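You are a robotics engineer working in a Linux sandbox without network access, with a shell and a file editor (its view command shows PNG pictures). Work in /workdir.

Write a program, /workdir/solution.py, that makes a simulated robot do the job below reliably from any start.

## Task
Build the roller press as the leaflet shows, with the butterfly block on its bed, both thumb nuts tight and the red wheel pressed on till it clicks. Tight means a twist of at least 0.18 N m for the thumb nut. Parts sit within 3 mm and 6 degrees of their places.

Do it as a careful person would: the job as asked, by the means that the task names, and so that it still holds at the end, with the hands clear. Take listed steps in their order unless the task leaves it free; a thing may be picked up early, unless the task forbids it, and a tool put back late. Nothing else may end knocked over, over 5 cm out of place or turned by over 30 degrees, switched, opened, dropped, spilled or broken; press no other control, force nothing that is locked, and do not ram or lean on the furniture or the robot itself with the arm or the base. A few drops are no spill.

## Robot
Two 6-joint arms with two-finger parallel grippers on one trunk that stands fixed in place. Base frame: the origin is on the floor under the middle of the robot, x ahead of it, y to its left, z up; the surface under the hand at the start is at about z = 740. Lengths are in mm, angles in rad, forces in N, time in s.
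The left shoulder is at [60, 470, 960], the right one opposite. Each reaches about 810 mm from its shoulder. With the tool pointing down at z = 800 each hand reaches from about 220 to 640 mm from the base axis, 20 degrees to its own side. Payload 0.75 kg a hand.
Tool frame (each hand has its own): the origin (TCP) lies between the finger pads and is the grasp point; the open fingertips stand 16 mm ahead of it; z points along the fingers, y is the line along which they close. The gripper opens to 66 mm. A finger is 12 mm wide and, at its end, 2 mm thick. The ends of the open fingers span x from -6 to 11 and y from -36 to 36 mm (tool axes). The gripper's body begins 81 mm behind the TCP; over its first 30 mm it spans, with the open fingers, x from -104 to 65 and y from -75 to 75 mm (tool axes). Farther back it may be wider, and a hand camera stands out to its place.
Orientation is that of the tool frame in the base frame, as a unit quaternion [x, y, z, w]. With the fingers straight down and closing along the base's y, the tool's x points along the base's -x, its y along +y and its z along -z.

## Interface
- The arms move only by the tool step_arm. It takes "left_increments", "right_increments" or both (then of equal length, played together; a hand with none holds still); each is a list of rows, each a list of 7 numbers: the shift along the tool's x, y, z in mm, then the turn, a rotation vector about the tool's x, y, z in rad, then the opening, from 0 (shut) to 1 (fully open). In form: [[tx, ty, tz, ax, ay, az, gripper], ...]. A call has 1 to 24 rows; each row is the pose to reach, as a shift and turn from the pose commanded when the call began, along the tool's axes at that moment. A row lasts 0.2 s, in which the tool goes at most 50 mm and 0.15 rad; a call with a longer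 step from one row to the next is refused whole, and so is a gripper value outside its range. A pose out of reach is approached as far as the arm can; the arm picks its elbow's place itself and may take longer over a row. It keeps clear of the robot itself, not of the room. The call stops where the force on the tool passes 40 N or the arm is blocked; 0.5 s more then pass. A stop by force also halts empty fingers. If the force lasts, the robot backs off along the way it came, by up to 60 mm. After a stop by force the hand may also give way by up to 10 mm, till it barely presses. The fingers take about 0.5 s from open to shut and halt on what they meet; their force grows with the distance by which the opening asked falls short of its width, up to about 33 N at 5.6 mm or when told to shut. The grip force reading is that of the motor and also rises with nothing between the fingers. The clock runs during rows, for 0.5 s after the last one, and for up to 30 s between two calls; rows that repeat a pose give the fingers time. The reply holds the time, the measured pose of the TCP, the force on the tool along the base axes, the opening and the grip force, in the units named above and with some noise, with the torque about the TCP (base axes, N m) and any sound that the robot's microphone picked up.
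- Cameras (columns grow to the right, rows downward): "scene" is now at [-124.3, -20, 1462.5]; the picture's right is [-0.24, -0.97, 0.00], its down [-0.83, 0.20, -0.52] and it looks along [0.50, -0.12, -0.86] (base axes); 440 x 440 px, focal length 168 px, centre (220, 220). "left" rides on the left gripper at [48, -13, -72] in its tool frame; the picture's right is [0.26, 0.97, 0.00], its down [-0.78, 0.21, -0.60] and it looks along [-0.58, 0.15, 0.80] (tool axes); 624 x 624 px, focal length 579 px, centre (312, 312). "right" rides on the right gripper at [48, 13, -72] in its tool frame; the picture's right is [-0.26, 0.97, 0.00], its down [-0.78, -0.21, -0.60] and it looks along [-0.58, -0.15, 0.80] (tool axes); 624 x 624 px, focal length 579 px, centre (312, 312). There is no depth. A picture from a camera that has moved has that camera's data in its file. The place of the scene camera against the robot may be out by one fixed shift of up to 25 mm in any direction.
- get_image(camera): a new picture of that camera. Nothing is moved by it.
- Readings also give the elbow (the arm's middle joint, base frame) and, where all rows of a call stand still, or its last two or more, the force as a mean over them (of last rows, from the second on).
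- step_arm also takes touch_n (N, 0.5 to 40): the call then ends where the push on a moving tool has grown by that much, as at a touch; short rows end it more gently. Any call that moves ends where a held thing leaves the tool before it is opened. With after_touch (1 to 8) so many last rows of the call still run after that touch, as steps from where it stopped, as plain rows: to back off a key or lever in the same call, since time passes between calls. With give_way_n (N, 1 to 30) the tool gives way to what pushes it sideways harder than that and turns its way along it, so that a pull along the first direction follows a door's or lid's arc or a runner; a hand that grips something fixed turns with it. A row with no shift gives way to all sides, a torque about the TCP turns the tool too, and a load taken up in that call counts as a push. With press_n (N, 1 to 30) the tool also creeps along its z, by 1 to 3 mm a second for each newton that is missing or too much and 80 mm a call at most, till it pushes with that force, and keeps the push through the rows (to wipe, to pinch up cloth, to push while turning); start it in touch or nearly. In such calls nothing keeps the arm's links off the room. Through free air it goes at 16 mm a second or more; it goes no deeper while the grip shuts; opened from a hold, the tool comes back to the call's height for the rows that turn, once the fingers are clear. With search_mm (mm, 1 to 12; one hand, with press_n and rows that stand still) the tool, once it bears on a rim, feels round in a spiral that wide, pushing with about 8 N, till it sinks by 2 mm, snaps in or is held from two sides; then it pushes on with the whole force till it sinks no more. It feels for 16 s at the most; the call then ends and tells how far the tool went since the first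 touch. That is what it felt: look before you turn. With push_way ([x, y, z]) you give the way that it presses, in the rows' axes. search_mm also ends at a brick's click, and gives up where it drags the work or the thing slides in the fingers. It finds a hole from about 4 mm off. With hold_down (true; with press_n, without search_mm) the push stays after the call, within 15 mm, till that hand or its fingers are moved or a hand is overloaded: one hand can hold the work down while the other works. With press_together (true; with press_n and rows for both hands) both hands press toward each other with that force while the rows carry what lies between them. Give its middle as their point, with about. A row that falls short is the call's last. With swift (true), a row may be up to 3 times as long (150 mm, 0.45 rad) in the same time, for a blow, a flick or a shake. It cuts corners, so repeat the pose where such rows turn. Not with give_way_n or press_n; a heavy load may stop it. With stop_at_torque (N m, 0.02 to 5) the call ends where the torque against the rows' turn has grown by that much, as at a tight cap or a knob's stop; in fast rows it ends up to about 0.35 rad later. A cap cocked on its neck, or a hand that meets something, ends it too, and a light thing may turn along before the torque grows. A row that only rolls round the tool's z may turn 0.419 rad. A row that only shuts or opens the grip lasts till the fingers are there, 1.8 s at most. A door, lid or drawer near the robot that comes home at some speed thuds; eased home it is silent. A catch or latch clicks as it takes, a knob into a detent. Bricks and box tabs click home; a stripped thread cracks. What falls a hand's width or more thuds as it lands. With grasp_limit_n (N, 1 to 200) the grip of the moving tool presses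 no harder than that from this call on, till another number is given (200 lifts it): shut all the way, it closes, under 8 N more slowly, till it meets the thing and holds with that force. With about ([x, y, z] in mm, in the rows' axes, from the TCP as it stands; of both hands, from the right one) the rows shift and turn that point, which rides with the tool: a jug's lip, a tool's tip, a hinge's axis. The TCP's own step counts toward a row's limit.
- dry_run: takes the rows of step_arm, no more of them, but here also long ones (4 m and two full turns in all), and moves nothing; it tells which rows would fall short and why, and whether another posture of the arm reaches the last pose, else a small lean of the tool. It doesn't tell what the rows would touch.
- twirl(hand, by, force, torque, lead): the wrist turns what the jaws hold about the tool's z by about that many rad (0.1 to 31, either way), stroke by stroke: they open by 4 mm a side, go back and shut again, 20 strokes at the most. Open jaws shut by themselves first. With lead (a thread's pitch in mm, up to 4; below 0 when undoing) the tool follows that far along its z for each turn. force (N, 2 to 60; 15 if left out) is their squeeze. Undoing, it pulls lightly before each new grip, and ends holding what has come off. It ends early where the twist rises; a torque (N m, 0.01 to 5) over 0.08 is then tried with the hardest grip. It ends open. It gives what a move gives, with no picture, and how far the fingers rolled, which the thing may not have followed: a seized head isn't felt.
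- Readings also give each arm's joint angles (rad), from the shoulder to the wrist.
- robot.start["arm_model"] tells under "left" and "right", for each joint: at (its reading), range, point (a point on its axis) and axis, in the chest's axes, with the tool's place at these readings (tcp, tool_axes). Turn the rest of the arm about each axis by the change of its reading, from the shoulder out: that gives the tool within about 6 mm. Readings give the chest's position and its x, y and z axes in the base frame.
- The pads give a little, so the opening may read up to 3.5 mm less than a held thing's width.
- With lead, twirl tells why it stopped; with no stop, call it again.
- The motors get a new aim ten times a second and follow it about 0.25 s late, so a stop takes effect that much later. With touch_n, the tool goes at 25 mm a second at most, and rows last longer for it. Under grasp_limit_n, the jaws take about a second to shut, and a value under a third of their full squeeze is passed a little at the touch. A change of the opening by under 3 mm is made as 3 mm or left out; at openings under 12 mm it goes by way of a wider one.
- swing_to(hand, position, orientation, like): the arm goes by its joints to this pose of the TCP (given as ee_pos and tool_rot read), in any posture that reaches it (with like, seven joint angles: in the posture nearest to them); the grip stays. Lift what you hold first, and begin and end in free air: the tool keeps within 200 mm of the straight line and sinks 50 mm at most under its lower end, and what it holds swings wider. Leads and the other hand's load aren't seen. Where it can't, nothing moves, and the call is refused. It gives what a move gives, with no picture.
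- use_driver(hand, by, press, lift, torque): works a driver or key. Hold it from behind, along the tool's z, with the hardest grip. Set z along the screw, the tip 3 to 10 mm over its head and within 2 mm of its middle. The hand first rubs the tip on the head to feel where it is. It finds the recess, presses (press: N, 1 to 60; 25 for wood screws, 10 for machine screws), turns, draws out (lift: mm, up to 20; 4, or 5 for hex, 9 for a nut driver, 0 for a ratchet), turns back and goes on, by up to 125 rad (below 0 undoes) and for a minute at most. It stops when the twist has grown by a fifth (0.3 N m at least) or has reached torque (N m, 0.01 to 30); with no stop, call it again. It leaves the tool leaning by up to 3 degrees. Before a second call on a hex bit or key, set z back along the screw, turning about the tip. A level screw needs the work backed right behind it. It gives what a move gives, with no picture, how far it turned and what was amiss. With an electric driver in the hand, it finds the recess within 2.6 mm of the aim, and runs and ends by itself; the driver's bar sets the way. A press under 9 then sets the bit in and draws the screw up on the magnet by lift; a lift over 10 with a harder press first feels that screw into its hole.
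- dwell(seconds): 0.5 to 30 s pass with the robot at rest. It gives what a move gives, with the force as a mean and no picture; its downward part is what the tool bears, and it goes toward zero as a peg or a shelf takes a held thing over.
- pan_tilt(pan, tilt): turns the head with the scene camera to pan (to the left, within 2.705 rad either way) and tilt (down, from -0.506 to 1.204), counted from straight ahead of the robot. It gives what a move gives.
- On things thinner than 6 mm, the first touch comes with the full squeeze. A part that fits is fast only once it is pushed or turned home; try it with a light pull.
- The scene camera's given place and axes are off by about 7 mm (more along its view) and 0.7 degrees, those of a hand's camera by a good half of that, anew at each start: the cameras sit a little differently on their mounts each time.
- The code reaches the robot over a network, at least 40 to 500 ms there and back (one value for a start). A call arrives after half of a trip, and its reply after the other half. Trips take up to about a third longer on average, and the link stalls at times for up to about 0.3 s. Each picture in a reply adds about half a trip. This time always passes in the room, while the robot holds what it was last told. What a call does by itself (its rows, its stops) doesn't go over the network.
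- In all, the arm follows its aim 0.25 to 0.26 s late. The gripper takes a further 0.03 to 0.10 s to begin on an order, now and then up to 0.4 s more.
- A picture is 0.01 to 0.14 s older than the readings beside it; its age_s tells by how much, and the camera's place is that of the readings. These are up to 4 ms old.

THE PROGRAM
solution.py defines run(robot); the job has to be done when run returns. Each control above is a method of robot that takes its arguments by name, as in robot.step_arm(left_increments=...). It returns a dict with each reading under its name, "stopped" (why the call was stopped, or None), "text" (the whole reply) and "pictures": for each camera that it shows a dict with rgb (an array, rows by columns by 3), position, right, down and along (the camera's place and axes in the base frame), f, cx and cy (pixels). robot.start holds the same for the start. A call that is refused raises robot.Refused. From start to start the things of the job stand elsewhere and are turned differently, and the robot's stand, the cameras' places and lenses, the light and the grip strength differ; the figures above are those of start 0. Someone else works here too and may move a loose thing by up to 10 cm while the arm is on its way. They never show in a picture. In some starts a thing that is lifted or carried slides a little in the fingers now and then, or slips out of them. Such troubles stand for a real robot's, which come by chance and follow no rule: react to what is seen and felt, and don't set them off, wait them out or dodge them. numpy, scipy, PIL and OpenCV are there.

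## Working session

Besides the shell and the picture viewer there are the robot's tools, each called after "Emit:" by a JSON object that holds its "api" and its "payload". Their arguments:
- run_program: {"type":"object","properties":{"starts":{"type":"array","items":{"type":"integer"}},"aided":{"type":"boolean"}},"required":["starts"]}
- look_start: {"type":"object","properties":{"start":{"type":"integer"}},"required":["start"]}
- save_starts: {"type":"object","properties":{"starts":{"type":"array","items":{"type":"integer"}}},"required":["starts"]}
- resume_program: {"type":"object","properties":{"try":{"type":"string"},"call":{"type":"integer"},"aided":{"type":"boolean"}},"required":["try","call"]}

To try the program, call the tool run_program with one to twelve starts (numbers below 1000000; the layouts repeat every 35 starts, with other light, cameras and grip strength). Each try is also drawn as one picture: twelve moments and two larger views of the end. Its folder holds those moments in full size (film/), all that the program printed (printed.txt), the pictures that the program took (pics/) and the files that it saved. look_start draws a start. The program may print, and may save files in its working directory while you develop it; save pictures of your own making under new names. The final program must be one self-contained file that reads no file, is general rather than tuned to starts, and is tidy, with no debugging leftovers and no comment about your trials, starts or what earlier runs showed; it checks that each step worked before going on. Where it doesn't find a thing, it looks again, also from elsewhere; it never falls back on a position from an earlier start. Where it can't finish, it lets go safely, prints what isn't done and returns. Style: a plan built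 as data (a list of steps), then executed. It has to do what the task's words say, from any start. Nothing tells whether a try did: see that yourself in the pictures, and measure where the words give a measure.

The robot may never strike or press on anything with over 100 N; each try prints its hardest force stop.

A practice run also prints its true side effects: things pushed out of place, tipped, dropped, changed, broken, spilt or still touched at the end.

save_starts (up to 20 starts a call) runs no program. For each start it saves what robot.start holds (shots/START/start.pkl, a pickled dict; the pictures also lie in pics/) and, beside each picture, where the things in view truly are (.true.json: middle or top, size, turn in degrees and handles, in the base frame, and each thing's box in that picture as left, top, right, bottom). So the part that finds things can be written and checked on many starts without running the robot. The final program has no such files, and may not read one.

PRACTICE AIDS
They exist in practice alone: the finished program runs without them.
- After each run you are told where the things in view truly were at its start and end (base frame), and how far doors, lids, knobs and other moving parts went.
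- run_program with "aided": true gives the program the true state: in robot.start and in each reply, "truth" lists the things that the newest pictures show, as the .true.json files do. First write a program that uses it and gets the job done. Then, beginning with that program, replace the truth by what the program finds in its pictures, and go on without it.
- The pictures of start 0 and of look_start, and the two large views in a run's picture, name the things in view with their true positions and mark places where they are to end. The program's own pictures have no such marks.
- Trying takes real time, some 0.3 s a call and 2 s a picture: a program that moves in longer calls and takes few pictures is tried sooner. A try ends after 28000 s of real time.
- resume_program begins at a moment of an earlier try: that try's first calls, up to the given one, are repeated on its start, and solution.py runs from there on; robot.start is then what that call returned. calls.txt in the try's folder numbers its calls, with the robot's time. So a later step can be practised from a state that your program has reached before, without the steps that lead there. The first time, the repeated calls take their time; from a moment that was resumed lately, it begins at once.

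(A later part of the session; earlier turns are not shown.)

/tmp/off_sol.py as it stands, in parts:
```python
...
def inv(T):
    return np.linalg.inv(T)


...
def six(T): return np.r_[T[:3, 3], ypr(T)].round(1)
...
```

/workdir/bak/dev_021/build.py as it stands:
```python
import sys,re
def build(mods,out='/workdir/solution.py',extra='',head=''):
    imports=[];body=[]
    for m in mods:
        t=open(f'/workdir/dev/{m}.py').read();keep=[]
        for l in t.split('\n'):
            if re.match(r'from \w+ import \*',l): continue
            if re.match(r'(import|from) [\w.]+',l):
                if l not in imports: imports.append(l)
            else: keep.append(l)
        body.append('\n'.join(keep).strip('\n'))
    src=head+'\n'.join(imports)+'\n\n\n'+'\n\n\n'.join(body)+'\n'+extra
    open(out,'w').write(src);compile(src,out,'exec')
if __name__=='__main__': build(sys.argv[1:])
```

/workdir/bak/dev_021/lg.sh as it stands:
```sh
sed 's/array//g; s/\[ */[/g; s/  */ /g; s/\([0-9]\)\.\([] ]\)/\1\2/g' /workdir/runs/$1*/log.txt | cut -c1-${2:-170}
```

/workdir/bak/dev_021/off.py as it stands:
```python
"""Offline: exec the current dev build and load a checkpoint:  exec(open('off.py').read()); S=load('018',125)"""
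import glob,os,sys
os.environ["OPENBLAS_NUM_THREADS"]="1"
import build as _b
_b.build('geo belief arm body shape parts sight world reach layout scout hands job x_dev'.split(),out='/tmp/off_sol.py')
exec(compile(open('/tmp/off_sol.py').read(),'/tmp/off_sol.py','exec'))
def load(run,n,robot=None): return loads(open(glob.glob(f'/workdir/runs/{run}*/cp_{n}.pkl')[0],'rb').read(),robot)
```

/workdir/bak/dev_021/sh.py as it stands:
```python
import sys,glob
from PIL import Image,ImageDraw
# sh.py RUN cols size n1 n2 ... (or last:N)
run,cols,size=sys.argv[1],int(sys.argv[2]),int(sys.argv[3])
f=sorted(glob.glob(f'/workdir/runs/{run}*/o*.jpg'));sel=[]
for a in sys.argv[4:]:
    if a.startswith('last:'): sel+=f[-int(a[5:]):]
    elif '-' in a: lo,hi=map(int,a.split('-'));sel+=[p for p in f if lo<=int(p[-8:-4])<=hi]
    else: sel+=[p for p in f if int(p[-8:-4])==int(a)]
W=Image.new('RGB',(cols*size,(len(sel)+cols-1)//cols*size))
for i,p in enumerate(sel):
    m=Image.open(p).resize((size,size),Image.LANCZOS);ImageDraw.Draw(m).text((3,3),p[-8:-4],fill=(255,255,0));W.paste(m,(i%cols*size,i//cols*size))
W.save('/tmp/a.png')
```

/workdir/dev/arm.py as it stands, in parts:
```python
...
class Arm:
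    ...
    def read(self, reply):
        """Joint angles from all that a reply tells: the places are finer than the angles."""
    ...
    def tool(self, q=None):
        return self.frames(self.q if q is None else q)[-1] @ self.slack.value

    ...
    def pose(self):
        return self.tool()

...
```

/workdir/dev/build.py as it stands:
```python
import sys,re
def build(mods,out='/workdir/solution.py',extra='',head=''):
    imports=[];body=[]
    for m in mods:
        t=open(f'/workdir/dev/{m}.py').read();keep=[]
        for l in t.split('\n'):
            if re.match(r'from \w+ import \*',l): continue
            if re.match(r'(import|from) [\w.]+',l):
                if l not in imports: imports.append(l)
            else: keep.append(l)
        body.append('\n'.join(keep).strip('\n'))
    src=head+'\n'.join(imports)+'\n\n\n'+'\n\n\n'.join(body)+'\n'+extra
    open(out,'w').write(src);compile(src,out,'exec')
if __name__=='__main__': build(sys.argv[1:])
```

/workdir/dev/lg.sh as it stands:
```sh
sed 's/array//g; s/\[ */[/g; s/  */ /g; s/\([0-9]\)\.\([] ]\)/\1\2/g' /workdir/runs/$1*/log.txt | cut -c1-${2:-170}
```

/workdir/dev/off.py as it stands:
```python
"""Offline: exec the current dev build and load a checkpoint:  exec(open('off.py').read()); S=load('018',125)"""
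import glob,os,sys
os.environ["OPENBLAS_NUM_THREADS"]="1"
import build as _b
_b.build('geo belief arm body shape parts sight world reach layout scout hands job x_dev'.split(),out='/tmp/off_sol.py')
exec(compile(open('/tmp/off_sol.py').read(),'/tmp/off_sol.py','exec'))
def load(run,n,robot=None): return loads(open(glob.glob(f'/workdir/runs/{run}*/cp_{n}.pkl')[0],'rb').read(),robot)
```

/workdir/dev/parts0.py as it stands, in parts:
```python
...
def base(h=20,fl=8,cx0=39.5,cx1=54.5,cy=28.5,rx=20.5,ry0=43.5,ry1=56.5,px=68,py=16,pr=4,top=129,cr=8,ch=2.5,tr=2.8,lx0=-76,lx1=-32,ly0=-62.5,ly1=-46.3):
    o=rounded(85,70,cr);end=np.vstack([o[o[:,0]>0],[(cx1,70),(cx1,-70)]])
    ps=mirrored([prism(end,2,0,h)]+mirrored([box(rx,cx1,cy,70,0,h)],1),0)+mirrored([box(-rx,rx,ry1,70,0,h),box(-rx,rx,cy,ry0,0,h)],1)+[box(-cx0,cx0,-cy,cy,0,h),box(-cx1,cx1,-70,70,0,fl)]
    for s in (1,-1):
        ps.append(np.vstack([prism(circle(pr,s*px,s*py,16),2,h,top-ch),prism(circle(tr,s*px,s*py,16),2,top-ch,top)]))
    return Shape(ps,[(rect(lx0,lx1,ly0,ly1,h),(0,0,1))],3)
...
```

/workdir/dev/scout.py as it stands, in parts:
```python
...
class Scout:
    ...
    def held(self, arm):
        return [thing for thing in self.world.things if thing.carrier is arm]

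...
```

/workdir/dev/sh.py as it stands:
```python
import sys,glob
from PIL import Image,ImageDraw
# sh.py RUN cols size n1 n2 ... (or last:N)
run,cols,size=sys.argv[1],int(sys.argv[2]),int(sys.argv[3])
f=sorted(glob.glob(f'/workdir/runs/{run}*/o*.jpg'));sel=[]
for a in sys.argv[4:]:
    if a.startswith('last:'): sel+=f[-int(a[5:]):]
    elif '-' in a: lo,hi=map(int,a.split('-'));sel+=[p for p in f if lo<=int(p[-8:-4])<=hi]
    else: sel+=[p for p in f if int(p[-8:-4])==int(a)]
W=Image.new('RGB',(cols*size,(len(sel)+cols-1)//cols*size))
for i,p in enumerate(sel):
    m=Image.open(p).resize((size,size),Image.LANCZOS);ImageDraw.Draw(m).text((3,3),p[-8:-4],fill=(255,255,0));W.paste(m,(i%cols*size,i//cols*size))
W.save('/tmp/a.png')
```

```bash
cd /workdir/dev; cat shape.py sight.py
```

```text
from geo import *


class Solid:
    """A union of convex pieces."""

    def __init__(self, pieces, step=12.0):
        self.pieces, self.corners = pieces, np.vstack(pieces)
        self.hulls = [ConvexHull(piece) for piece in pieces]
        planes = [np.unique(hull.equations.round(6), axis=0) for hull in self.hulls]
        self.first = np.cumsum([0] + [len(p) for p in planes[:-1]])
        self.planes = np.vstack(planes)
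        self.low, self.high = self.corners.min(0), self.corners.max(0)
        self.middle = (self.low + self.high) / 2
        self.radius = np.linalg.norm(self.corners - self.middle, axis=1).max()
        edges = []
        for piece, hull in zip(pieces, self.hulls):
            for i, around in enumerate(hull.neighbors):
                for k, j in enumerate(around):
                    n1, n2 = hull.equations[[i, j], :3]
                    if j > i and n1 @ n2 < 0.9999:
                        edges.append((*piece[np.delete(hull.simplices[i], k)], n1, n2))
        self.edges = self._sample(edges, step)
        probes = np.vstack([self.corners, self.edges[:, 0]])
        self.probes = probes[np.unique((probes / step).round(), axis=0, return_index=True)[1]]

    @staticmethod
    def _sample(edges, step):
        """Points along the edges, each with the edge's direction and the normals of its two faces."""
        rows = []
        for a, b, n1, n2 in edges:
            length = np.linalg.norm(b - a)
            count = int(length / step + 0.7)
            rows += [(a + (b - a) * (k + 0.5) / count, (b - a) / length, n1, n2) for k in range(count)]
        return np.array(rows)

    def nearest(self, points, limit):
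        """How near the nearest of the points comes, or limit if that is less."""
        points = points[((points > self.low - limit) & (points < self.high + limit)).all(1)]
        return min(self.distance(points).min(), limit) if len(points) else limit

    def distance(self, points):
        """How far points lie outside (a lower bound); below zero inside."""
        d = points @ self.planes[:, :3].T + self.planes[:, 3]
        return np.maximum.reduceat(d, self.first, axis=1).min(1)

    def hides(self, eye, points, grow=-0.03):
        """Which of the sight lines from the eye to the points pass through the solid."""
        start = self.planes[:, :3] @ eye + self.planes[:, 3] - grow
        rate = (points - eye) @ self.planes[:, :3].T
        t = -start / np.where(abs(rate) < 1e-9, 1e-9, rate)
        enter = np.maximum.reduceat(np.where(rate < 0, t, -np.inf), self.first, axis=1)
        leave = np.minimum.reduceat(np.where(rate >= 0, t, np.inf), self.first, axis=1)
        return (np.maximum(enter, 0) < np.minimum(leave, 1)).any(1)

    def skin(self, count):
        """Points strewn evenly over the surface, with their normals and the numbers of their pieces."""
        rng = np.random.default_rng(0)
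        faces = np.vstack([piece[hull.simplices] for piece, hull in zip(self.pieces, self.hulls)])
        normals = np.vstack([hull.equations[:, :3] for hull in self.hulls])
        owner = np.concatenate([[i] * len(hull.simplices) for i, hull in enumerate(self.hulls)])
        area = np.linalg.norm(np.cross(faces[:, 1] - faces[:, 0], faces[:, 2] - faces[:, 0]), axis=1)
        k = np.searchsorted(np.cumsum(area), (np.arange(count) + 0.5) / count * area.sum())
        k = rng.permutation(k)
        points = (faces[k] * rng.dirichlet((1, 1, 1), count)[:, :, None]).sum(1)
        outer = self.distance(points + 0.1 * normals[k]) > 0.05
        return points[outer], normals[k][outer], owner[k][outer]


class Shape(Solid):
    """A solid with what a camera can see of it: points along its edges, and spots of its paints."""

    def __init__(self, pieces, paints, marks=(), step=2.0, spin=None):
        super().__init__(pieces, step)
        self.spin = spin
        rows = self.edges
        turn = np.radians(np.arange(5, 360, 10))[:, None, None]
        ring = rows[:, 0] + 0.05 * (np.cos(turn) * rows[:, 2] + np.sin(turn) * np.cross(rows[:, 1], rows[:, 2]))
        filled = np.mean([self.distance(points) < 1e-4 for points in ring], axis=0)
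        smooth = (rows[:, 2] * rows[:, 3]).sum(1) > 0.9
        rows = rows[np.where(smooth, filled < 0.52, (abs(filled - 0.5) > 0.07) & (filled < 0.93))]
        rows = rows[np.unique((rows[:, 0] / (0.3 * step)).round(), axis=0, return_index=True)[1]]
        solid = len(rows)
        for line, normal, _ in marks:
            flat = [(a, b, normal, -np.array(normal)) for a, b in zip(line, np.roll(line, 1, axis=0))]
            rows = np.vstack([rows, self._sample(flat, step)])
        self.drawn = np.arange(len(rows)) >= solid
        self.points, self.along, self.n1, self.n2 = rows.transpose(1, 0, 2)
        self.smooth = (self.n1 * self.n2).sum(1) > 0.9
        self.spots, self.facing, owner = self.skin(600)
        self.paint = np.array(paints, dtype=object)[np.minimum(owner, len(paints) - 1)]
        for line, normal, paint in marks:
            across = np.flatnonzero(np.array(normal) == 0)
            outline = line[:, across].astype(np.float32)
            inside = [cv2.pointPolygonTest(outline, tuple(spot[across]), False) > 0 for spot in self.spots]
            self.paint[inside & (self.facing @ normal > 0.9)] = paint
        self._views = {}

    def edges_from(self, eye):
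        """The edge points that show from the eye, and for each whether it lies on the outline."""
        f1, f2 = ((eye - self.points) * self.n1).sum(1), ((eye - self.points) * self.n2).sum(1)
        k = np.flatnonzero(np.where(self.smooth, f1 * f2 < 0, (f1 > 0) | ((f2 > 0) & ~self.drawn)))
        k = k[~self.hides(eye, self.points[k])]
        return k, f1[k] * f2[k] < 0

    def spots_from(self, eye):
        slant = (unit(eye - self.spots) * self.facing).sum(1)
        k = np.flatnonzero((slant > np.linspace(0.1, 0.9, len(slant))) & (self.paint != ""))
        return k[~self.hides(eye, self.spots[k])]

    def glance(self, eye):
        """A few edge points and spots that show from about there; kept for the next time."""
        key = tuple(np.round(unit(eye - self.middle) * 7))
        if key not in self._views:
            edges, outline = self.edges_from(eye)
            order = np.argsort(np.random.default_rng(0).random(len(edges)) * np.where(outline, 0.4, 1))
            self._views[key] = np.resize(edges[order], 80), np.resize(self.spots_from(eye), 30)
        return self._views[key]
from parts import *
from belief import *


def ramp(x, none, full):
    return np.clip((x - none) / (full - none), 0, 1)


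PAINTS = {
    "green": lambda r, b, v: ramp(r, -0.08, -0.25) * ramp(b, 0.25, 0.1),
    "teal": lambda r, b, v: ramp(r, -0.15, -0.4) * ramp(b, -0.3, -0.15) * ramp(b, 0.45, 0.3),
    "gold": lambda r, b, v: np.maximum(ramp(b, -0.35, -0.6) * ramp(r, 0.8, 0.55), 0.7 * ramp(v, 1.3, 1.5)),
    "blue": lambda r, b, v: ramp(b, 0.1, 0.25) * ramp(r, -0.05, -0.2),
    "red": lambda r, b, v: ramp(r, 0.35, 0.6),
    "warm": lambda r, b, v: ramp(r - b, 0, 0.15) * ramp(r, -0.2, -0.1),
    "white": lambda r, b, v: ramp(v, 0.25, 0.55) * ramp(abs(r - b - 0.2), 0.6, 0.3) * ramp(r, -0.2, -0.1),
    "paper": lambda r, b, v: ramp(v, 0.6, 1.1) * ramp(abs(r - b - 0.1), 0.35, 0.15),
    "steel": lambda r, b, v: ramp(np.hypot(r, b), 0.5, 0.25),
    "grey": lambda r, b, v: ramp(r - b, 0.24, 0.12) * ramp(v, 0.3, 0.55) * ramp(r, -0.3, -0.15),
    "dark": lambda r, b, v: ramp(v, 0.95, 0.65) * ramp(np.hypot(r, b), 0.45, 0.25),
    "black": lambda r, b, v: ramp(v, 0.7, 0.45) * ramp(np.hypot(r, b), 0.5, 0.3),
}


class Picture:
    """One picture, and the fitting of shapes to its edges. Poses here are in the camera's frame."""

    def __init__(self, data, eye, covers):
        self.rgb, self.eye, self.q, self.covers = data["rgb"], eye, eye.q, covers
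        self.f, self.centre = data["f"], np.array([data["cx"], data["cy"]]) - 0.5
        self.size = np.array(self.rgb.shape[1::-1])
        self.tones = cv2.GaussianBlur(16 * np.sqrt(self.rgb.astype(np.float32) + 8), (0, 0), 0.7)
        self._maps = {}

    def pose(self):
        return self.eye.camera(self.q)

    def pixels(self, points):
        return points[..., :2] / np.maximum(points[..., 2:], 1) * self.f + self.centre

    def paint(self, name):
        """How well each pixel matches a paint."""
        if name not in self._maps:
            red, green, blue = cv2.GaussianBlur(self.rgb.astype(np.float32) + 6, (0, 0), 1).transpose(2, 0, 1)
            self._maps[name] = PAINTS[name](np.log(red / green), np.log(blue / green), green / np.percentile(green, 70))
        return self._maps[name]

    def slopes(self):
        """How clearly an edge runs across each of eight directions at each pixel."""
        if "slopes" not in self._maps:
            gx, gy = cv2.Sobel(self.tones, -1, 1, 0) / 8, cv2.Sobel(self.tones, -1, 0, 1) / 8
            xx, xy, yy = (cv2.GaussianBlur((a * b).sum(2), (0, 0), 0.8) for a, b in ((gx, gx), (gx, gy), (gy, gy)))
            total = np.sqrt(xx + yy)
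            sharp = np.maximum(total - 0.7 * cv2.GaussianBlur(total, (0, 0), 3) - 0.4, 0)
            clear = sharp / (sharp + 2)
            self._maps["slopes"] = [clear * ((xx * c * c + 2 * xy * c * s + yy * s * s) / (xx + yy + 1e-3)) ** 4
                                    for c, s in circle(1, n=16)[:8].astype(np.float32)]
        return self._maps["slopes"]

    def shows(self, points, blockers):
        """Which points lie within the picture with nothing in front of them."""
        u = self.pixels(points)
        clear = (points[:, 2] > 15) & (u > 3).all(1) & (u < self.size - 4).all(1)
        for solid, T, grow in blockers:
            middle = apply(T, solid.middle)
            along = np.clip(points @ middle / (points * points).sum(1), 0, 1)
            k = np.flatnonzero(clear & (np.linalg.norm(along[:, None] * points - middle, axis=1) < solid.radius + grow))
            if len(k):
                back = inv(T)
                clear[k] = ~solid.hides(back[:3, 3], apply(back, points[k]), grow)
        return clear

    def edge_lines(self, shape, T, blockers, most=400):
        """For the edge points in view: pixel, normal, weight, and how the pose moves them along the normal."""
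        k, outline = shape.edges_from(inv(T)[:3, 3])
        total = len(k)
        keep = np.flatnonzero(self.shows(apply(T, shape.points[k]), blockers))
        share = len(keep) / max(total, 1)
        keep = keep[np.unique(np.linspace(0, len(keep) - 1, min(most, len(keep))).astype(int))]
        k, P = k[keep], apply(T, shape.points[k[keep]])
        u = self.pixels(P)
        t = unit(self.pixels(P + 0.05 * shape.along[k] @ T[:3, :3].T) - u + 1e-12)
        n = np.c_[-t[:, 1], t[:, 0]]
        g = self.f / P[:, 2:] * np.c_[n, -(n * P[:, :2]).sum(1) / P[:, 2]] @ T[:3, :3]
        J = np.c_[g, np.cross(shape.points[k], g)]
        if shape.spin is not None:
            J[:, 3 + shape.spin] = 0
        return u, n, np.where(outline[keep], 1, 0.5), J, share

    def peaks(self, u, n, reach):
        """The sharpest edges that cross each normal within reach: their offsets and how clear they are."""
        s = np.arange(-reach - 3, reach + 3.1, 0.5)
        lines = u[:, None] + s[:, None] * n[:, None]
        across = []
        for side in (-2, -1, 0, 1, 2):
            at = (lines + side * (n[:, None, ::-1] * (1, -1))).astype(np.float32)
            across.append(cv2.remap(self.tones, at[..., 0], at[..., 1], cv2.INTER_LINEAR, borderMode=cv2.BORDER_REPLICATE))
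        change = np.array(across)[:, :, 4:] - np.array(across)[:, :, :-4]
        slope = np.linalg.norm(change.mean(0), axis=2) / 2
        steady = 2 * slope / (np.linalg.norm(change, axis=3).mean(0) + 0.3)
        before, here, after = slope[:, 3:-5], slope[:, 4:-4], slope[:, 5:-3]
        sharp = np.maximum(here - 0.7 * np.minimum(slope[:, :-8], slope[:, 8:]), 0) * steady[:, 4:-4] ** 2
        clear = np.where((here >= before) & (here > after), sharp ** 2 / (sharp ** 2 + 6), 0)
        offset = s[6:-6] + 0.25 * (before - after) / np.minimum(before - 2 * here + after, -1e-6)
        best = np.argsort(-clear, axis=1)[:, :int(2 + reach / 3)]
        clear = np.take_along_axis(clear, best, 1)
        return np.where(clear > 0, np.take_along_axis(offset, best, 1), 0), clear

    def fit(self, shape, start, cov, blockers, guess=None):
        """The pose near start, within the doubt cov, at which the shape's edges lie best on the picture's."""
        stiff, root = inv(cov), np.linalg.cholesky(cov)
        rng = np.random.default_rng(0)
        T = start if guess is None else guess
        for wide in (1, 0.25, 0, 0):
            u, n, weight, J, share = self.edge_lines(shape, T, blockers, 150 if wide else 400)
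            if len(u) < 15:
                return None
            home = untwist(inv(T) @ start)
            blur = wide * np.percentile(np.linalg.norm(J @ root, axis=1), 80)
            if wide and blur < 0.6:
                continue
            offset, clear = self.peaks(u, n, min(int(2.5 * blur + 2.5), 60))
            worth = weight[:, None] * clear * min(1, 60 / weight.sum())
            tries = np.zeros((1, 6))
            if wide:
                tries = np.vstack([tries, wide * rng.normal(size=(500, 6)) * rng.uniform(0.3, 1.4, (500, 1)) @ root.T])
            for sigma, keep in zip(np.geomspace(max(blur / 2.5, 0.9), 0.7, 6), (40, 40, 20, 20, 10, 10)):
                miss = offset - (tries @ J.T)[..., None]
                near = worth * np.exp(-0.5 * np.minimum((miss / sigma) ** 2, 50))
                score = near.max(2).sum(1) - 0.25 * ((tries - home) @ stiff * (tries - home)).sum(1)
                top = np.argsort(-score)[:keep]
                nearest = near[top].argmax(2)[..., None]
                w = np.take_along_axis(near[top], nearest, 2)[..., 0] / (0.7 * sigma) ** 2
                miss = np.take_along_axis(miss[top], nearest, 2)[..., 0]
                information = J.T * w[:, None] @ J
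                pull = (w * miss) @ J
                step = np.linalg.solve(information + stiff, (pull + (home - tries[top]) @ stiff)[..., None])[..., 0]
                tries = tries[top] + step
            T = T @ twist(tries[0])
        moved = untwist(inv(start) @ T)
        hit = (clear * np.exp(-0.5 * (offset - J @ tries[0][:, None]) ** 2 / 0.9 ** 2)).max(1)
        overall, across = hit @ weight / weight.sum(), weight * (circle(1, n=12)[:6] @ n.T) ** 4
        edges = np.sqrt(overall * ((across @ hit + 4 * overall) / (across.sum(1) + 4)).min())
        return Fit(T, information[0], pull[0] + information[0] @ (moved - step[0]), edges,
                   self.paint_match(shape, T, blockers), share, moved @ stiff @ moved)

    def paint_match(self, shape, T, blockers):
        k = shape.spots_from(inv(T)[:3, 3])
        k = k[self.shows(apply(T, shape.spots[k]), blockers)]
        x, y = self.pixels(apply(T, shape.spots[k])).round().astype(int).T
        shares = [(self.paint(name)[y, x][shape.paint[k] == name]) for name in set(shape.paint[k])]
        weights = [np.sqrt(len(share)) for share in shares]
        return np.average([share.mean() for share in shares], weights=weights) if shares else 0.5

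    def scan(self, shape, poses, odds, count=5):
        """Slides the shape over the picture near each pose; gives the best few with their scores."""
        radius = shape.radius * self.f / apply(poses[0], shape.middle)[2]
        cell = max(1, round(2 ** (round(2 * np.log2(radius / 18)) / 2)))
        reach, names = int(0.8 * radius / cell) + 2, sorted(set(shape.paint) - {""})
        maps = self._coarse(cell, names)
        edges, spots = (np.array(k) for k in zip(*(shape.glance(eye) for eye in inv(poses)[:, :3, 3])))
        turned = lambda points: points @ poses[:, :3, :3].transpose(0, 2, 1) + poses[:, None, :3, 3]
        u = self.pixels(turned(shape.points[edges]))
        t = self.pixels(turned(shape.points[edges] + 0.1 * shape.along[edges])) - u
        layer = np.round(np.arctan2(t[..., 0], -t[..., 1]) / (np.pi / 8)).astype(int) % 8
        windows = np.lib.stride_tricks.sliding_window_view(maps, (2 * reach + 1,) * 2, axis=(1, 2))

        def mean(layers, at):
            x, y = np.moveaxis(np.clip(((at + 0.5) // cell).astype(int) + 48 - reach, 0, windows.shape[1] - 1), -1, 0)
            return sum(windows[layers[:, i], y[:, i], x[:, i]] for i in range(layers.shape[1])) / layers.shape[1]

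        paint = mean(8 + np.searchsorted(names, shape.paint[spots]), self.pixels(turned(shape.spots[spots])))
        scores = (mean(layer, u) * paint ** 2).reshape(len(poses), -1) * np.c_[odds]
        found = []
        for i in np.argsort(-scores.max(1))[:40]:
            y, x = np.divmod(scores[i].argmax(), 2 * reach + 1)
            depth = apply(poses[i], shape.middle)[2]
            T = shifted(poses[i], np.array([x - reach, y - reach, 0]) * cell * depth / self.f)
            if len(found) < count and all(shape_gap(shape, T, other) > 0.22 for _, other in found):
                found.append((scores[i].max(), T))
        return found

    def covered(self):
        """Where the robot fills the picture."""
        if "covered" not in self._maps:
            mask = np.zeros(self.rgb.shape[:2], np.uint8)
            for solid, T, _ in self.covers:
                for piece in solid.pieces:
                    points = apply(T, piece)
                    if (points[:, 2] > 5).all():
                        cv2.fillConvexPoly(mask, cv2.convexHull(self.pixels(points).astype(np.int32)), 1)
            self._maps["covered"] = cv2.dilate(mask, np.ones((9, 9))) > 0
        return self._maps["covered"]

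    def _coarse(self, cell, names):
        layers = []
        for name in [*range(8), *names]:
            if (name, cell) not in self._maps:
                painted = isinstance(name, str)
                fine = self.paint(name) if painted else cv2.dilate(self.slopes()[name], np.ones((cell | 1, cell | 1)))
                unseen = 0.6 if painted else 0.15
                fine = np.where(self.covered(), np.float32(unseen), fine)
                small = cv2.resize(fine, None, fx=1 / cell, fy=1 / cell, interpolation=cv2.INTER_AREA)
                self._maps[name, cell] = np.pad(cv2.GaussianBlur(small, (0, 0), 0.8), 48, constant_values=unseen)
            layers.append(self._maps[name, cell])
        return np.array(layers)

    def blobs(self, name, radius, wanted):
        """The middles of patches of a paint, of about this radius in pixels."""
        paint = cv2.resize(self.paint(name) * ~self.covered(), None, fx=0.25, fy=0.25, interpolation=cv2.INTER_AREA)
        busy = cv2.resize(np.max(self.slopes(), axis=0), paint.shape[::-1], interpolation=cv2.INTER_AREA)
        full = cv2.GaussianBlur(paint, (0, 0), radius / 10)
        heat = full * cv2.GaussianBlur(busy * cv2.dilate(paint, np.ones((3, 3))), (0, 0), radius / 7) * (full > 0.2)
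        while heat.max() > 0.004:
            y, x = np.unravel_index(heat.argmax(), heat.shape)
            cv2.circle(heat, (int(x), int(y)), int(radius / 4) + 1, 0, -1)
            ray = np.r_[(np.array([x, y]) * 4 + 1.5 - self.centre) / self.f, 1]
            if wanted(ray):
                yield ray


def shape_gap(shape, A, B):
    """How unlike two poses of a shape are, in radii."""
    step = untwist(inv(A) @ B)
    turn = np.linalg.norm(step[3:])
    if shape.spin is not None:
        turn = np.linalg.norm(A[:3, shape.spin] - B[:3, shape.spin])
    return turn + np.linalg.norm(apply(A, shape.middle) - apply(B, shape.middle)) / shape.radius


class Fit:
    """A pose fitted to a picture: how sure it is, and how well edges and paint bear it out."""

    def __init__(self, T, information, pull, edges, paint, share, surprise):
        self.T, self.information, self.pull = T, information, pull
        self.edges, self.paint, self.share, self.surprise = edges, paint, share, surprise
        self.quality = edges * min(1, paint / 0.8)
        self.good = self.quality > 0.45 and surprise < 40
        self.verdict = self.quality - 0.4 if surprise < 40 else -0.3
```

```bash
cd /workdir; ls runs; ls runs/021*; sh dev/lg.sh 021 200 | head -120; cat dev/fakeworld.py dev/feas.py
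```

```text
002_start1
004_start1
005_start1
006_start1
007_start1
008_start1
009_start2
009_start3
009_start4
009_start5
010_start0
010_start1
010_start10
010_start14
010_start2
010_start20
010_start26
010_start3
010_start30
010_start33
010_start7
010_start8
011_start2
012_start2
013_start2
014_start1
015_start1
016_start1
017_start1
018_start1
019_start1
020_start1
021_start1
022_start1
023_start2
024_start2
025_start1
calls.txt
cp_254.pkl
cp_276.pkl
cp_319.pkl
cp_340.pkl
cp_355.pkl
cp_378.pkl
cp_395.pkl
cp_423.pkl
cp_439.pkl
film
film.png
log.txt
motors.txt
o0219.jpg
o0222.jpg
o0229.jpg
o0232.jpg
o0238.jpg
o0244.jpg
o0247.jpg
o0254.jpg
o0261.jpg
o0262.jpg
o0264.jpg
o0265.jpg
o0275.jpg
o0276.jpg
o0282.jpg
o0285.jpg
o0292.jpg
o0297.jpg
o0303.jpg
o0309.jpg
o0312.jpg
o0319.jpg
o0325.jpg
o0326.jpg
o0328.jpg
o0329.jpg
o0339.jpg
o0340.jpg
o0345.jpg
o0348.jpg
o0355.jpg
o0362.jpg
o0363.jpg
o0365.jpg
o0366.jpg
o0377.jpg
o0378.jpg
o0385.jpg
o0388.jpg
o0395.jpg
o0402.jpg
o0403.jpg
o0405.jpg
o0406.jpg
o0408.jpg
o0409.jpg
o0422.jpg
o0423.jpg
o0429.jpg
o0432.jpg
o0439.jpg
o0444.jpg
o0445.jpg
o0447.jpg
o0448.jpg
pics
printed.txt
solution.py
[215 380] take left bearing lean 0 w 21 [282.2 257 745.8 2.3 -0.3 -53.3]
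[219 387] watch left bearing q0.68 sh1.00 su8 [321.9 74.4 3.6 1.1 0.7 -139.9]
[222 390] watch left bearing q0.69 sh1.00 su5 [321.8 74.6 4.1 0.9 0.5 -140.1]
[225 394] nudge miss [-0.97 0.92 -1.16] [] lag [-0 0 0 1 -3 -0] [2.7 -3.7 -4.9]
[227 396] took 20.6 [0 0 1.1 -0 -0.2 0 ]
[229 398] watch left bearing q0.62 sh0.82 su0 [321.5 76.1 26 0.4 -0.1 -139.7]
[232 404] watch left bearing q0.60 sh0.83 su0 [144.9 68 24.9 0.4 0.4 -87.1]
[233 407] release [([145.4, 66.1, 3.4, 0.1, -0 , -87.2])] lag [0 11 2 0 -15 0] [-1.2 2.3 18.1]
[238 412] watch left bearing q0.63 sh1.00 su0 [145.4 65.6 3.4 0.7 0.1 -87.4]
[240 420] take right bearing lean -20 w 21 [281 80.1 746.7 0.7 0.1 -0.5]
[244 428] watch right bearing q0.73 sh1.00 su5 [145.2 65.3 3.3 -0.3 0 92.4]
[247 431] watch right bearing q0.65 sh1.00 su2 [145.2 65.3 3.4 -0.2 -0 92.3]
[250 435] nudge miss [-0.08 -0.26 0.04] [] lag [0 0 0 0 0 0] [3.2 7 -4.9]
[252 437] took 20.4 [-1.2 -0 -0.4 -0 -0.2 0 ]
[254 439] watch right bearing q0.65 sh0.87 su1 [143.3 65.9 24.9 0.8 0 91.7]
[254 439] CHECKPOINT fetched cpu 6
[261 457] watch right base q0.86 sh0.18 su3 | cheek q0.68 sh0.48 su4 | bearing q0.67 sh0.88 su0 [48.2 -0.8 122.7 -0.1 -0.1 -0.3]
[262 457] watch left base q0.78 sh0.50 su4 | cheek q0.62 sh0.84 su2 | bearing q0.62 sh0.84 su2 [48.2 -1.3 123 -0 -0.1 -0.3]
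[264 460] watch right base q0.87 sh0.17 su1 | cheek q0.77 sh0.45 su1 | bearing q0.68 sh0.88 su0 [45.7 0.7 111.7 0 0 -0.2]
[265 460] watch left base q0.79 sh0.47 su3 | cheek q0.68 sh0.76 su2 | bearing q0.62 sh0.97 su2 [45.7 0.6 111.8 0 -0 -0.2]
[267 462] nudge miss [-0.42 -0.04 -0.48] [([46.8, -0.2, 111.9, -0.1, -0.1, -0.3])] lag [0 0 0 0 0 -3] [2.5 2.2 -3.2]
[268 463] nudge miss [0.16 -1.03 -0.34] [([47.7, 0.4, 109.3, -0 , 0 , -0.2])] lag [0 0 0 0 0 -3] [-4.4 -5.4 1.2]
[269 464] nudge miss [-0.67 -1.34 -1.28] [([48.1, -0.4, 106.2, -0.1, -0.1, -0.2])] lag [-1 4 -2 0 4 0] [-3.7 -4 0 ]
[270 466] nudge miss [0.28 1.07 -0.27] [([45.6, 0.4, 101.7, 0.3, 0.7, -0.3])] lag [0 2 0 0 1 -1] [-1.2 0.4 0.9]
[271 470] release [([47.3, -0.9, 34.2, 0.2, -0.1, -0.4])] lag [0 0 13 0 -13 -4] [4.1 3.2 11.5]
[275 475] watch right base q0.80 sh0.18 su6 | cheek q0.74 sh0.73 su9 | bearing q0.75 sh0.34 su0 [47.5 -1.4 34.8 -0.3 -0.3 -0.7]
[276 475] watch left base q0.79 sh0.46 su1 | cheek q0.77 sh0.80 su1 | bearing q0.77 sh0.47 su2 [47.6 -1 34.4 -0.4 -0.3 -0.7]
[276 475] CHECKPOINT inserted cpu 7
[279 488] take left bearing lean 0 w 21 [306.9 312.2 745.3 -10.8 10.2 43.5]
[282 492] watch left bearing q0.70 sh1.00 su4 [378.4 52 2.4 11.3 -10.3 136.7]
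[285 495] watch left bearing q0.63 sh1.00 su3 [378.4 52 2.4 11.4 -10.3 136.8]
[288 499] nudge miss [0.34 0.34 0.14] [] lag [0 0 0 0 0 -5] [1.6 -0.6 2.3]
[290 501] took 20.6 [-1.2 0 -0.4 0 0 -0 ]
[292 503] watch left bearing q0.56 sh0.85 su0 [379.4 52.2 23.5 11.6 -10.5 137.1]
[297 514] watch left bearing q0.61 sh0.84 su0 [145 68.5 24.7 -0.1 0.5 -87.4]
[298 517] release [([144.8, 67.3, 3.5, -0.1, 0.1, -86.8])] lag [0 12 1 4 -14 0] [-3.4 5.3 15 ]
[303 522] watch left bearing q0.68 sh1.00 su0 [143.3 67.5 3 0.6 0.4 -86.7]
[305 530] take right bearing lean -20 w 21 [279 78 746.1 0.6 0.4 0.3]
[309 539] watch right bearing q0.71 sh1.00 su5 [143.3 67.3 3.5 -0.3 -0.1 93 ]
[312 542] watch right bearing q0.62 sh1.00 su4 [143.1 67.3 3.5 -0.1 -0.1 92.9]
[315 545] nudge miss [1.68 -1.3 -0.35] [] lag [0 0 0 6 0 -11] [-3.5 -7 1.5]
[317 548] took 20.6 [0.9 -0 -0.1 -0 -0.3 -0 ]
[319 550] watch right bearing q0.65 sh0.84 su0 [140.3 67.7 25.2 0.9 0 92.7]
[319 550] CHECKPOINT fetched cpu 12
[325 566] watch right base q0.88 sh0.19 su5 | cheek q0.72 sh0.32 su2 | bearing q0.62 sh0.83 su0 [-47.1 -0.6 120.6 -0.1 0.2 0 ]
[326 566] watch left base q0.81 sh0.53 su1 | cheek q0.59 sh0.81 su4 | bearing q0.67 sh0.67 su4 [-47.1 0.1 121.3 0 0.2 -0 ]
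[328 568] watch right base q0.90 sh0.18 su1 | cheek q0.65 sh0.34 su1 | bearing q0.63 sh0.83 su1 [-47.4 -0.3 112.3 0 0.1 -0.4]
[329 568] watch left base q0.82 sh0.55 su3 | cheek q0.64 sh0.77 su1 | bearing q0.68 sh0.70 su3 [-47.5 -0.3 112.3 0.1 0.1 -0.4]
[332 571] nudge miss [-0.08 -0.26 -0.47] [([-46.6, 0.3, 112.1, -0 , -0.1, -0.4])] lag [0 0 0 0 0 -5] [3.5 6.6 -3.2]
[333 572] nudge miss [0.06 -0.3 -0.75] [([-46.6, 0.4, 109.9, -0 , 0 , -0.3])] lag [0 3 -3 0 0 -5] [-2.2 -3.1 -0.3]
[334 574] nudge miss [-0.12 1.18 -0.28] [([-48 , 0.1, 105.4, 0.4, 0.5, -0.3])] lag [0 3 -2 0 0 -0] [-1.8 -3.6 0.9]
[335 578] release [([-46.1, -0.2, 34.1, -0.2, 0 , -0.3])] lag [0 5 3 0 -6 1] [-2.5 -1 6.6]
[339 583] watch right base q0.86 sh0.18 su3 | cheek q0.71 sh0.72 su11 | bearing q0.67 sh0.43 su3 [-46.5 -1.3 33.4 -0.4 1 -0.7]
[340 583] watch left base q0.82 sh0.55 su2 | cheek q0.84 sh0.47 su2 | bearing q0.59 sh0.47 su3 [-46.5 -0.9 33.8 -0.3 1 -0.6]
[340 583] CHECKPOINT inserted cpu 13
[342 590] take left drive roller lean 0 w 30 [406.7 221.6 763.7 0 0.9 -89.2]
[345 595] watch left drive roller q0.60 sh0.60 su2 [293.5 -52.7 20.5 0 0.9 -176.2]
[348 598] watch left drive roller q0.65 sh0.67 su2 [293.5 -52.8 20.4 0 0.8 -176.3]
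[351 602] nudge miss [0.84 -1.8 1.69] [] lag [0 0 0 0 0 0] [2.3 -2 -4.5]
[353 604] took 29.3 [-1.1 -0 -1.3 -0 -0 -0 ]
[355 606] watch left drive roller q0.65 sh0.72 su0 [293.3 -53.4 41.6 0.5 0.3 -176.2]
[355 606] CHECKPOINT fetched cpu 14
[362 625] watch left base q0.70 sh0.18 su5 | drive roller q0.68 sh0.70 su4 [-2.5 -0.1 123.9 0.1 0.8 -0.8]
[363 625] watch right base q0.72 sh0.42 su5 | drive roller q0.76 sh0.89 su1 [-2.6 -0.1 123.8 0.1 0.7 -0.8]
[365 627] watch left base q0.73 sh0.18 su3 | drive roller q0.70 sh0.70 su0 [1.2 0.2 114.2 0.2 -0.1 -0 ]
[366 627] watch right base q0.77 sh0.42 su1 | drive roller q0.79 sh0.88 su7 [1.2 0.2 113.9 0.2 -0.1 -0.1]
[370 631] nudge miss [-1.78 1.4 -2.74] [([-1.3, -1.9, 117.7, -0.1, 0.5, 0.3])] lag [-0 0 3 0 -1 0] [5.2 -12.4 -4.1]
[371 633] nudge miss [0.1 -0.33 0.38] [([0.3, 0.1, 112.1, 0.1, -0.1, -0.1])] lag [0 4 -7 0 1 0] [1.5 -4 1.4]
[372 634] nudge miss [1.55 -2.01 0.73] [([1.9, 1.7, 107.8, 0.4, -0.8, -0.1])] lag [0 2 -6 0 -1 0] [-4.1 7.6 -0.8]
[373 638] release [([-0.5, 0.1, 48.7, 0 , 0.1, 0.3])] lag [0 4 7 1 -11 0] [-0.2 1.5 2.5]
[377 643] watch left base q0.73 sh0.19 su2 | drive roller q0.72 sh0.50 su0 [-0.5 0.1 48.8 -0.2 0.3 0.3]
[378 643] watch right base q0.77 sh0.42 su1 | drive roller q0.69 sh0.50 su4 [-0.4 -0 48.7 -0.2 0.2 0.4]
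[378 643] CHECKPOINT inserted cpu 16
[379 649] take left bed rest lean 0 w 12 [473.5 111.3 747.3 -0.6 0 90.1]
[385 662] watch left bed rest q0.67 sh0.69 su7 [187.1 -124.9 4.2 -0.3 -0.1 3.4]
[388 665] watch left bed rest q0.52 sh0.88 su3 [187.2 -124.8 4.2 -0.2 -0.2 3.4]
[391 669] nudge miss [-1.43 -0.28 -1.48] [] lag [0 0 0 0 0 -1] [9.8 -8.7 -2.9]
[393 672] took 10.8 [-0.7 -0 1.5 0 0.2 0 ]
[395 673] watch left bed rest q0.46 sh0.65 su0 [189 -123.7 23.4 0.9 -0.3 3.4]
[395 673] CHECKPOINT fetched cpu 17
[402 694] watch left base q0.58 sh0.03 su1 | bed rest q0.52 sh0.61 su8 [0.1 51.5 32.9 3.8 -1.6 -0 ]
[403 694] watch right base q0.84 sh0.54 su1 | bed rest q0.74 sh0.74 su4 [3.6 51.9 22.4 1.3 -1.3 0.2]
[405 696] watch left base q0.67 sh0.06 su6 | bed rest q0.51 sh0.62 su7 [-2.6 50 26.1 -0 -0.2 -0.1]
[406 696] watch right base q0.86 sh0.54 su0 | bed rest q0.68 sh0.77 su3 [-2.4 50.1 26.1 -0 -0.1 -0.1]
[408 698] watch left base q0.65 sh0.06 su10 | bed rest q0.46 sh0.61 su0 [-0.5 50.4 23.4 -0 -0.2 -0.4]
[409 698] watch right base q0.85 sh0.53 su0 | bed rest q0.72 sh0.76 su3 [-0.5 50.4 23.4 -0 -0.1 -0.3]
[413 702] nudge miss [-0.84 1.43 -1.59] [([-1.4, 49.1, 24.6, -0.1, 0.4, -0.3])] lag [-0 -0 2 0 0 0] [4.5 -15.2 -2.6]
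[414 703] nudge miss [1.54 -2.58 0.74] [([2.5, 51.7, 19.8, 0.3, -0.4, -0.4])] lag [0 4 0 0 0 -0] [-1.4 3.4 4.3]
[415 704] nudge miss [0.32 0.97 -3.02] [([-1 , 50.3, 19.5, 0.1, -0.1, -0.6])] lag [1 1 0 0 0 -1] [-5.3 12.2 5.2]
[416 706] nudge miss [-1.8 3.58 -6.79] [([-3.5, 48 , 19.8, 0 , 0.1, -0.4])] lag [0 4 0 0 -6 -0] [-2.6 4.8 9.6]
[417 707] nudge miss [-1.04 3.11 1.01] [([-3.1, 48.8, 9 , 0.1, -0 , -0.2])] lag [0 4 0 0 5 0] [2 -3 1]
[418 708] release [([-3.1, 49 , 8.7, -0.5, 0.7, -0.1])] lag [0 0 0 0 0 0] [6.6 -14.6 -1.6]
[422 713] watch left base q0.81 sh0.08 su2 | bed rest q0.63 sh0.74 su5 [-1.6 49.9 9.3 0 0.6 -0.3]
[423 713] watch right base q0.85 sh0.52 su1 | bed rest q0.61 sh0.82 su6 [-1 50.1 8.7 -0.1 0.4 -0.4]
[423 713] CHECKPOINT inserted cpu 18
[424 718] take left bed rest lean 20 w 12 [531.2 110 745.7 -1.8 1.2 89.6]
[429 726] watch left bed rest q0.55 sh1.00 su1 [190.7 -180 4.3 0.3 0.2 -176.5]
[432 729] watch left bed rest q0.55 sh1.00 su4 [191.2 -179.6 4.6 0.2 0.3 -176.5]
[435 733] nudge miss [-1.51 0.42 -2.26] [] lag [0 0 0 -1 0 1] [10.1 -5.7 -3.4]
[437 735] took 11.3 [-1 0 1.9 -0 -0.1 0 ]
[439 737] watch left bed rest q0.51 sh0.57 su2 [191.5 -178.4 25.7 -1.6 -0.5 -175.7]
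[439 737] CHECKPOINT fetched cpu 19
[444 749] watch left base q0.78 sh0.16 su10 | bed rest q0.56 sh0.51 su1 [-1.4 -52.3 32.5 -0.2 0.5 -0.1]
[445 749] watch right base q0.81 sh0.47 su2 | bed rest q0.68 sh0.73 su1 [1.4 -52.6 32.1 -1.3 -1.3 -0 ]
[447 751] watch left base q0.68 sh0.18 su7 | bed rest q0.40 sh0.49 su20 [0.2 -48.6 24.3 0.1 -0.3 -0.2]
[448 751] watch right base q0.84 sh0.45 su1 | bed rest q0.68 sh0.74 su2 [0.1 -48.7 24.2 0.1 -0.3 -0.2]
[452 756] nudge miss [0.82 0.03 0.49] [([-0.1, -49.2, 22.5, -0.1, 0.1, -0.4])] lag [0 0 -1 0 0 -3] [8.4 -13.4 -2.3]
[453 757] nudge miss [0.03 -0.59 -0.23] [([0.6, -49.9, 20.7, -0.2, -0 , -0.1])] lag [1 6 -11 0 6 0] [-2.3 3.7 0.2]
[454 758] nudge miss [1.43 -1.07 -4.16] [([1 , -48.5, 20.7, 0 , -0.2, -0.2])] lag [0 11 -7 0 0 0] [-4.4 6.2 0.9]
[455 760] nudge miss [0.12 0.09 -7.01] [([-0.1, -49.9, 20 , 0.1, -0.1, -0.2])] lag [0 10 3 0 -0 0] [-7.2 10.3 4.7]
[456 761] nudge miss [-0.74 3.66 -8.87] [([-3.6, -50.9, 18.9, 0.1, 0.4, 0.2])] lag [0 11 3 1 0 0] [-9.9 14.4 6.3]
[456 761] Traceback (most recent call last):
 File "solution.py", line 1909, in run
 S.insert(st); checkpoint('inserted')
 ~~~~~~~~^^^^
 File "solution.py", line 1801, in insert
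 raise Trouble(f"the {step.kind.name} does not go in")
<run_path>.Trouble: the bed rest does not go in

from dv import *
from layout import *
from truth import *
def world_of(i):
    B=fake(pickle.load(open(f'/workdir/shots/{i}/start.pkl','rb')));W=World(B.belief,B.arms);o=origin(i)
    T=truth(i)
    def add(k,P): t=Thing(k,B.belief,P,spread(1,1));t.credit=1;W.things.append(t)
    ch=[t for t in T if t['name']=='slotted cheek'][0];yl=ch['yaw']
    for t in T:
        k=kind_of(t['name'])
        if k is None or k is WHEEL: continue
        R=rot('z',yl if k in(DRIVE,ROLLER) else t['yaw'])
        if t['tilt']>60 and k is PRESSER: R=rot('z',t['yaw'])@rot('x',90)
        P=pose(t['centre']-R@k.shape.middle,R)
        if k.rocks: P[2,3]=max(P[2,3],740)+(3 if 4<t['tilt']<60 else 0)
        add(k,P)
    top=W.of(ROLLER)[0].pose()
    add(WHEEL,top@pose((124,-5,10)))
    add(BOARD,top@pose((40,55,-21),rot('z',90)));add(BOARD,pose((o[0],o[1]-280,740)));add(LEAFLET,pose((o[0]+190,o[1]+30,740)))
    return B,W
from fakeworld import *
import sys
for i in map(int,sys.argv[1:]):
    t0=time.time();B,W=world_of(i);o=origin(i);steps=leaflet_steps();base=W.of(BASE)[0];base.place.value[2,3]=742;y0=yaw_of(base.pose())
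    site=choose_site(W,steps);t1=time.time();base.place.value=site;out=[]
    done=[]
    for s in steps:
        place=place_berth(s,site,Room(obstacles(W)))
        L=[t for t in W.of(s.kind) if t not in done]
        if not L: out.append('?');continue
        c=next_carry(W,L,place);tag=''
        if c is not None and c.place is not place:
            tag=f'{c.arm.name[0]}{c.cost:.0f}>';c.thing.place.value=c.place.T;c=next_carry(W,[c.thing],place)
        tag+='NONE' if c is None else f'{c.arm.name[0]}{c.cost:.0f}'+('' if c.place is place else '>>')
        t=c.thing if c else L[0];t.place.value=site@s.place;done.append(t);out.append(tag)
    print(i,o,site[:2,3].round(),round(y0),round(yaw_of(site)),' '.join(out),f'{t1-t0:.0f}s {time.time()-t1:.0f}s',flush=True)
```

```bash
cd /workdir/dev; python3 sh.py 021 2 600 402 403 405 406; cat > /tmp/t.py <<'E'
exec(open('off.py').read())
S=load('021',395)
M=np.loadtxt('/workdir/runs/021_start1/motors.txt')
t=S.held(S.body.left)[0]
for r in M:
    if 395<r[0]<420:
        a=S.body.left if r[1] else S.body.right
        print(int(r[0]),a.name,r[2:8].round(3), six(inv(S.base.pose())@a.tool(r[2:8])@t.place.value) if r[1] else '')
E
python3 - < /tmp/t.py; sed -n 1,5p ../runs/021_start1/calls.txt | cut -c1-200
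```

```text
396 left [-0.73  0.78  0.96  0.02  1.41  0.82] [ 190.4 -122.8   80.2   -1.2    0.7 -176.9]
398 left [-1.17  0.5   1.09 -0.    1.54 -2.7 ] [ 73.9  86.8 186.4   0.    0.3   0. ]
399 left [-1.18  0.99  0.72  0.    1.43 -2.71] [ 1.  51.4 32.3  0.1 -0.2 -0.1]
400 right [ 0.83 -0.09  2.38  0.29  0.59 -0.96] 
401 right [ 0.83 -0.09  2.38  0.29  0.59 -0.96] 
404 left [-1.18  0.96  0.76  0.01  1.39 -2.71] [-3.5 48.8 34.9 -1.3  1.2 -0.4]
407 left [-1.18  0.96  0.78  0.01  1.37 -2.7 ] [-1.7 49.6 32.4 -1.3  1.1 -0.6]
410 left [-1.18  0.95  0.8   0.01  1.36 -2.7 ] [-0.9 49.7 28.7 -1.2  1.2 -0.6]
411 left [-1.18  0.94  0.8   0.01  1.36 -2.7 ] [-1.7 48.2 35.4 -1.3  1.7 -0.5]
412 left [-1.18  0.95  0.79  0.01  1.36 -2.7 ] [-3.1 47.7 32.6 -1.4  1.9 -0.5]
413 left [-1.18  0.95  0.79  0.01  1.36 -2.7 ] [-2.5 48.3 33.5 -1.4  1.7 -0.5]
414 left [-1.18  0.95  0.81  0.01  1.36 -2.7 ] [ 1.3 50.8 28.6 -1.   1.  -0.7]
415 left [-1.18  0.96  0.78  0.01  1.37 -2.7 ] [-2.1 49.4 28.4 -1.1  1.2 -0.8]
416 left [-1.18  0.98  0.76  0.01  1.38 -2.7 ] [-4.6 47.1 28.6 -1.3  1.4 -0.7]
417 left [-1.18  0.99  0.77  0.01  1.35 -2.7 ] [-4.2 47.9 17.8 -1.1  1.3 -0.4]
418 left [-1.18  0.96  0.82  0.01  1.31 -2.71] [-4.1 48.2 17.5 -1.7  2.  -0.3]
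419 left [-1.18  0.96  0.82  0.01  1.31 -2.71] [-4.2 48.  17.4 -1.8  2.  -0.3]
1 0.8 s swing_to
2 5.1 s step_arm
3 5.2 s get_image
4 6.6 s swing_to
5 9.1 s step_arm
```

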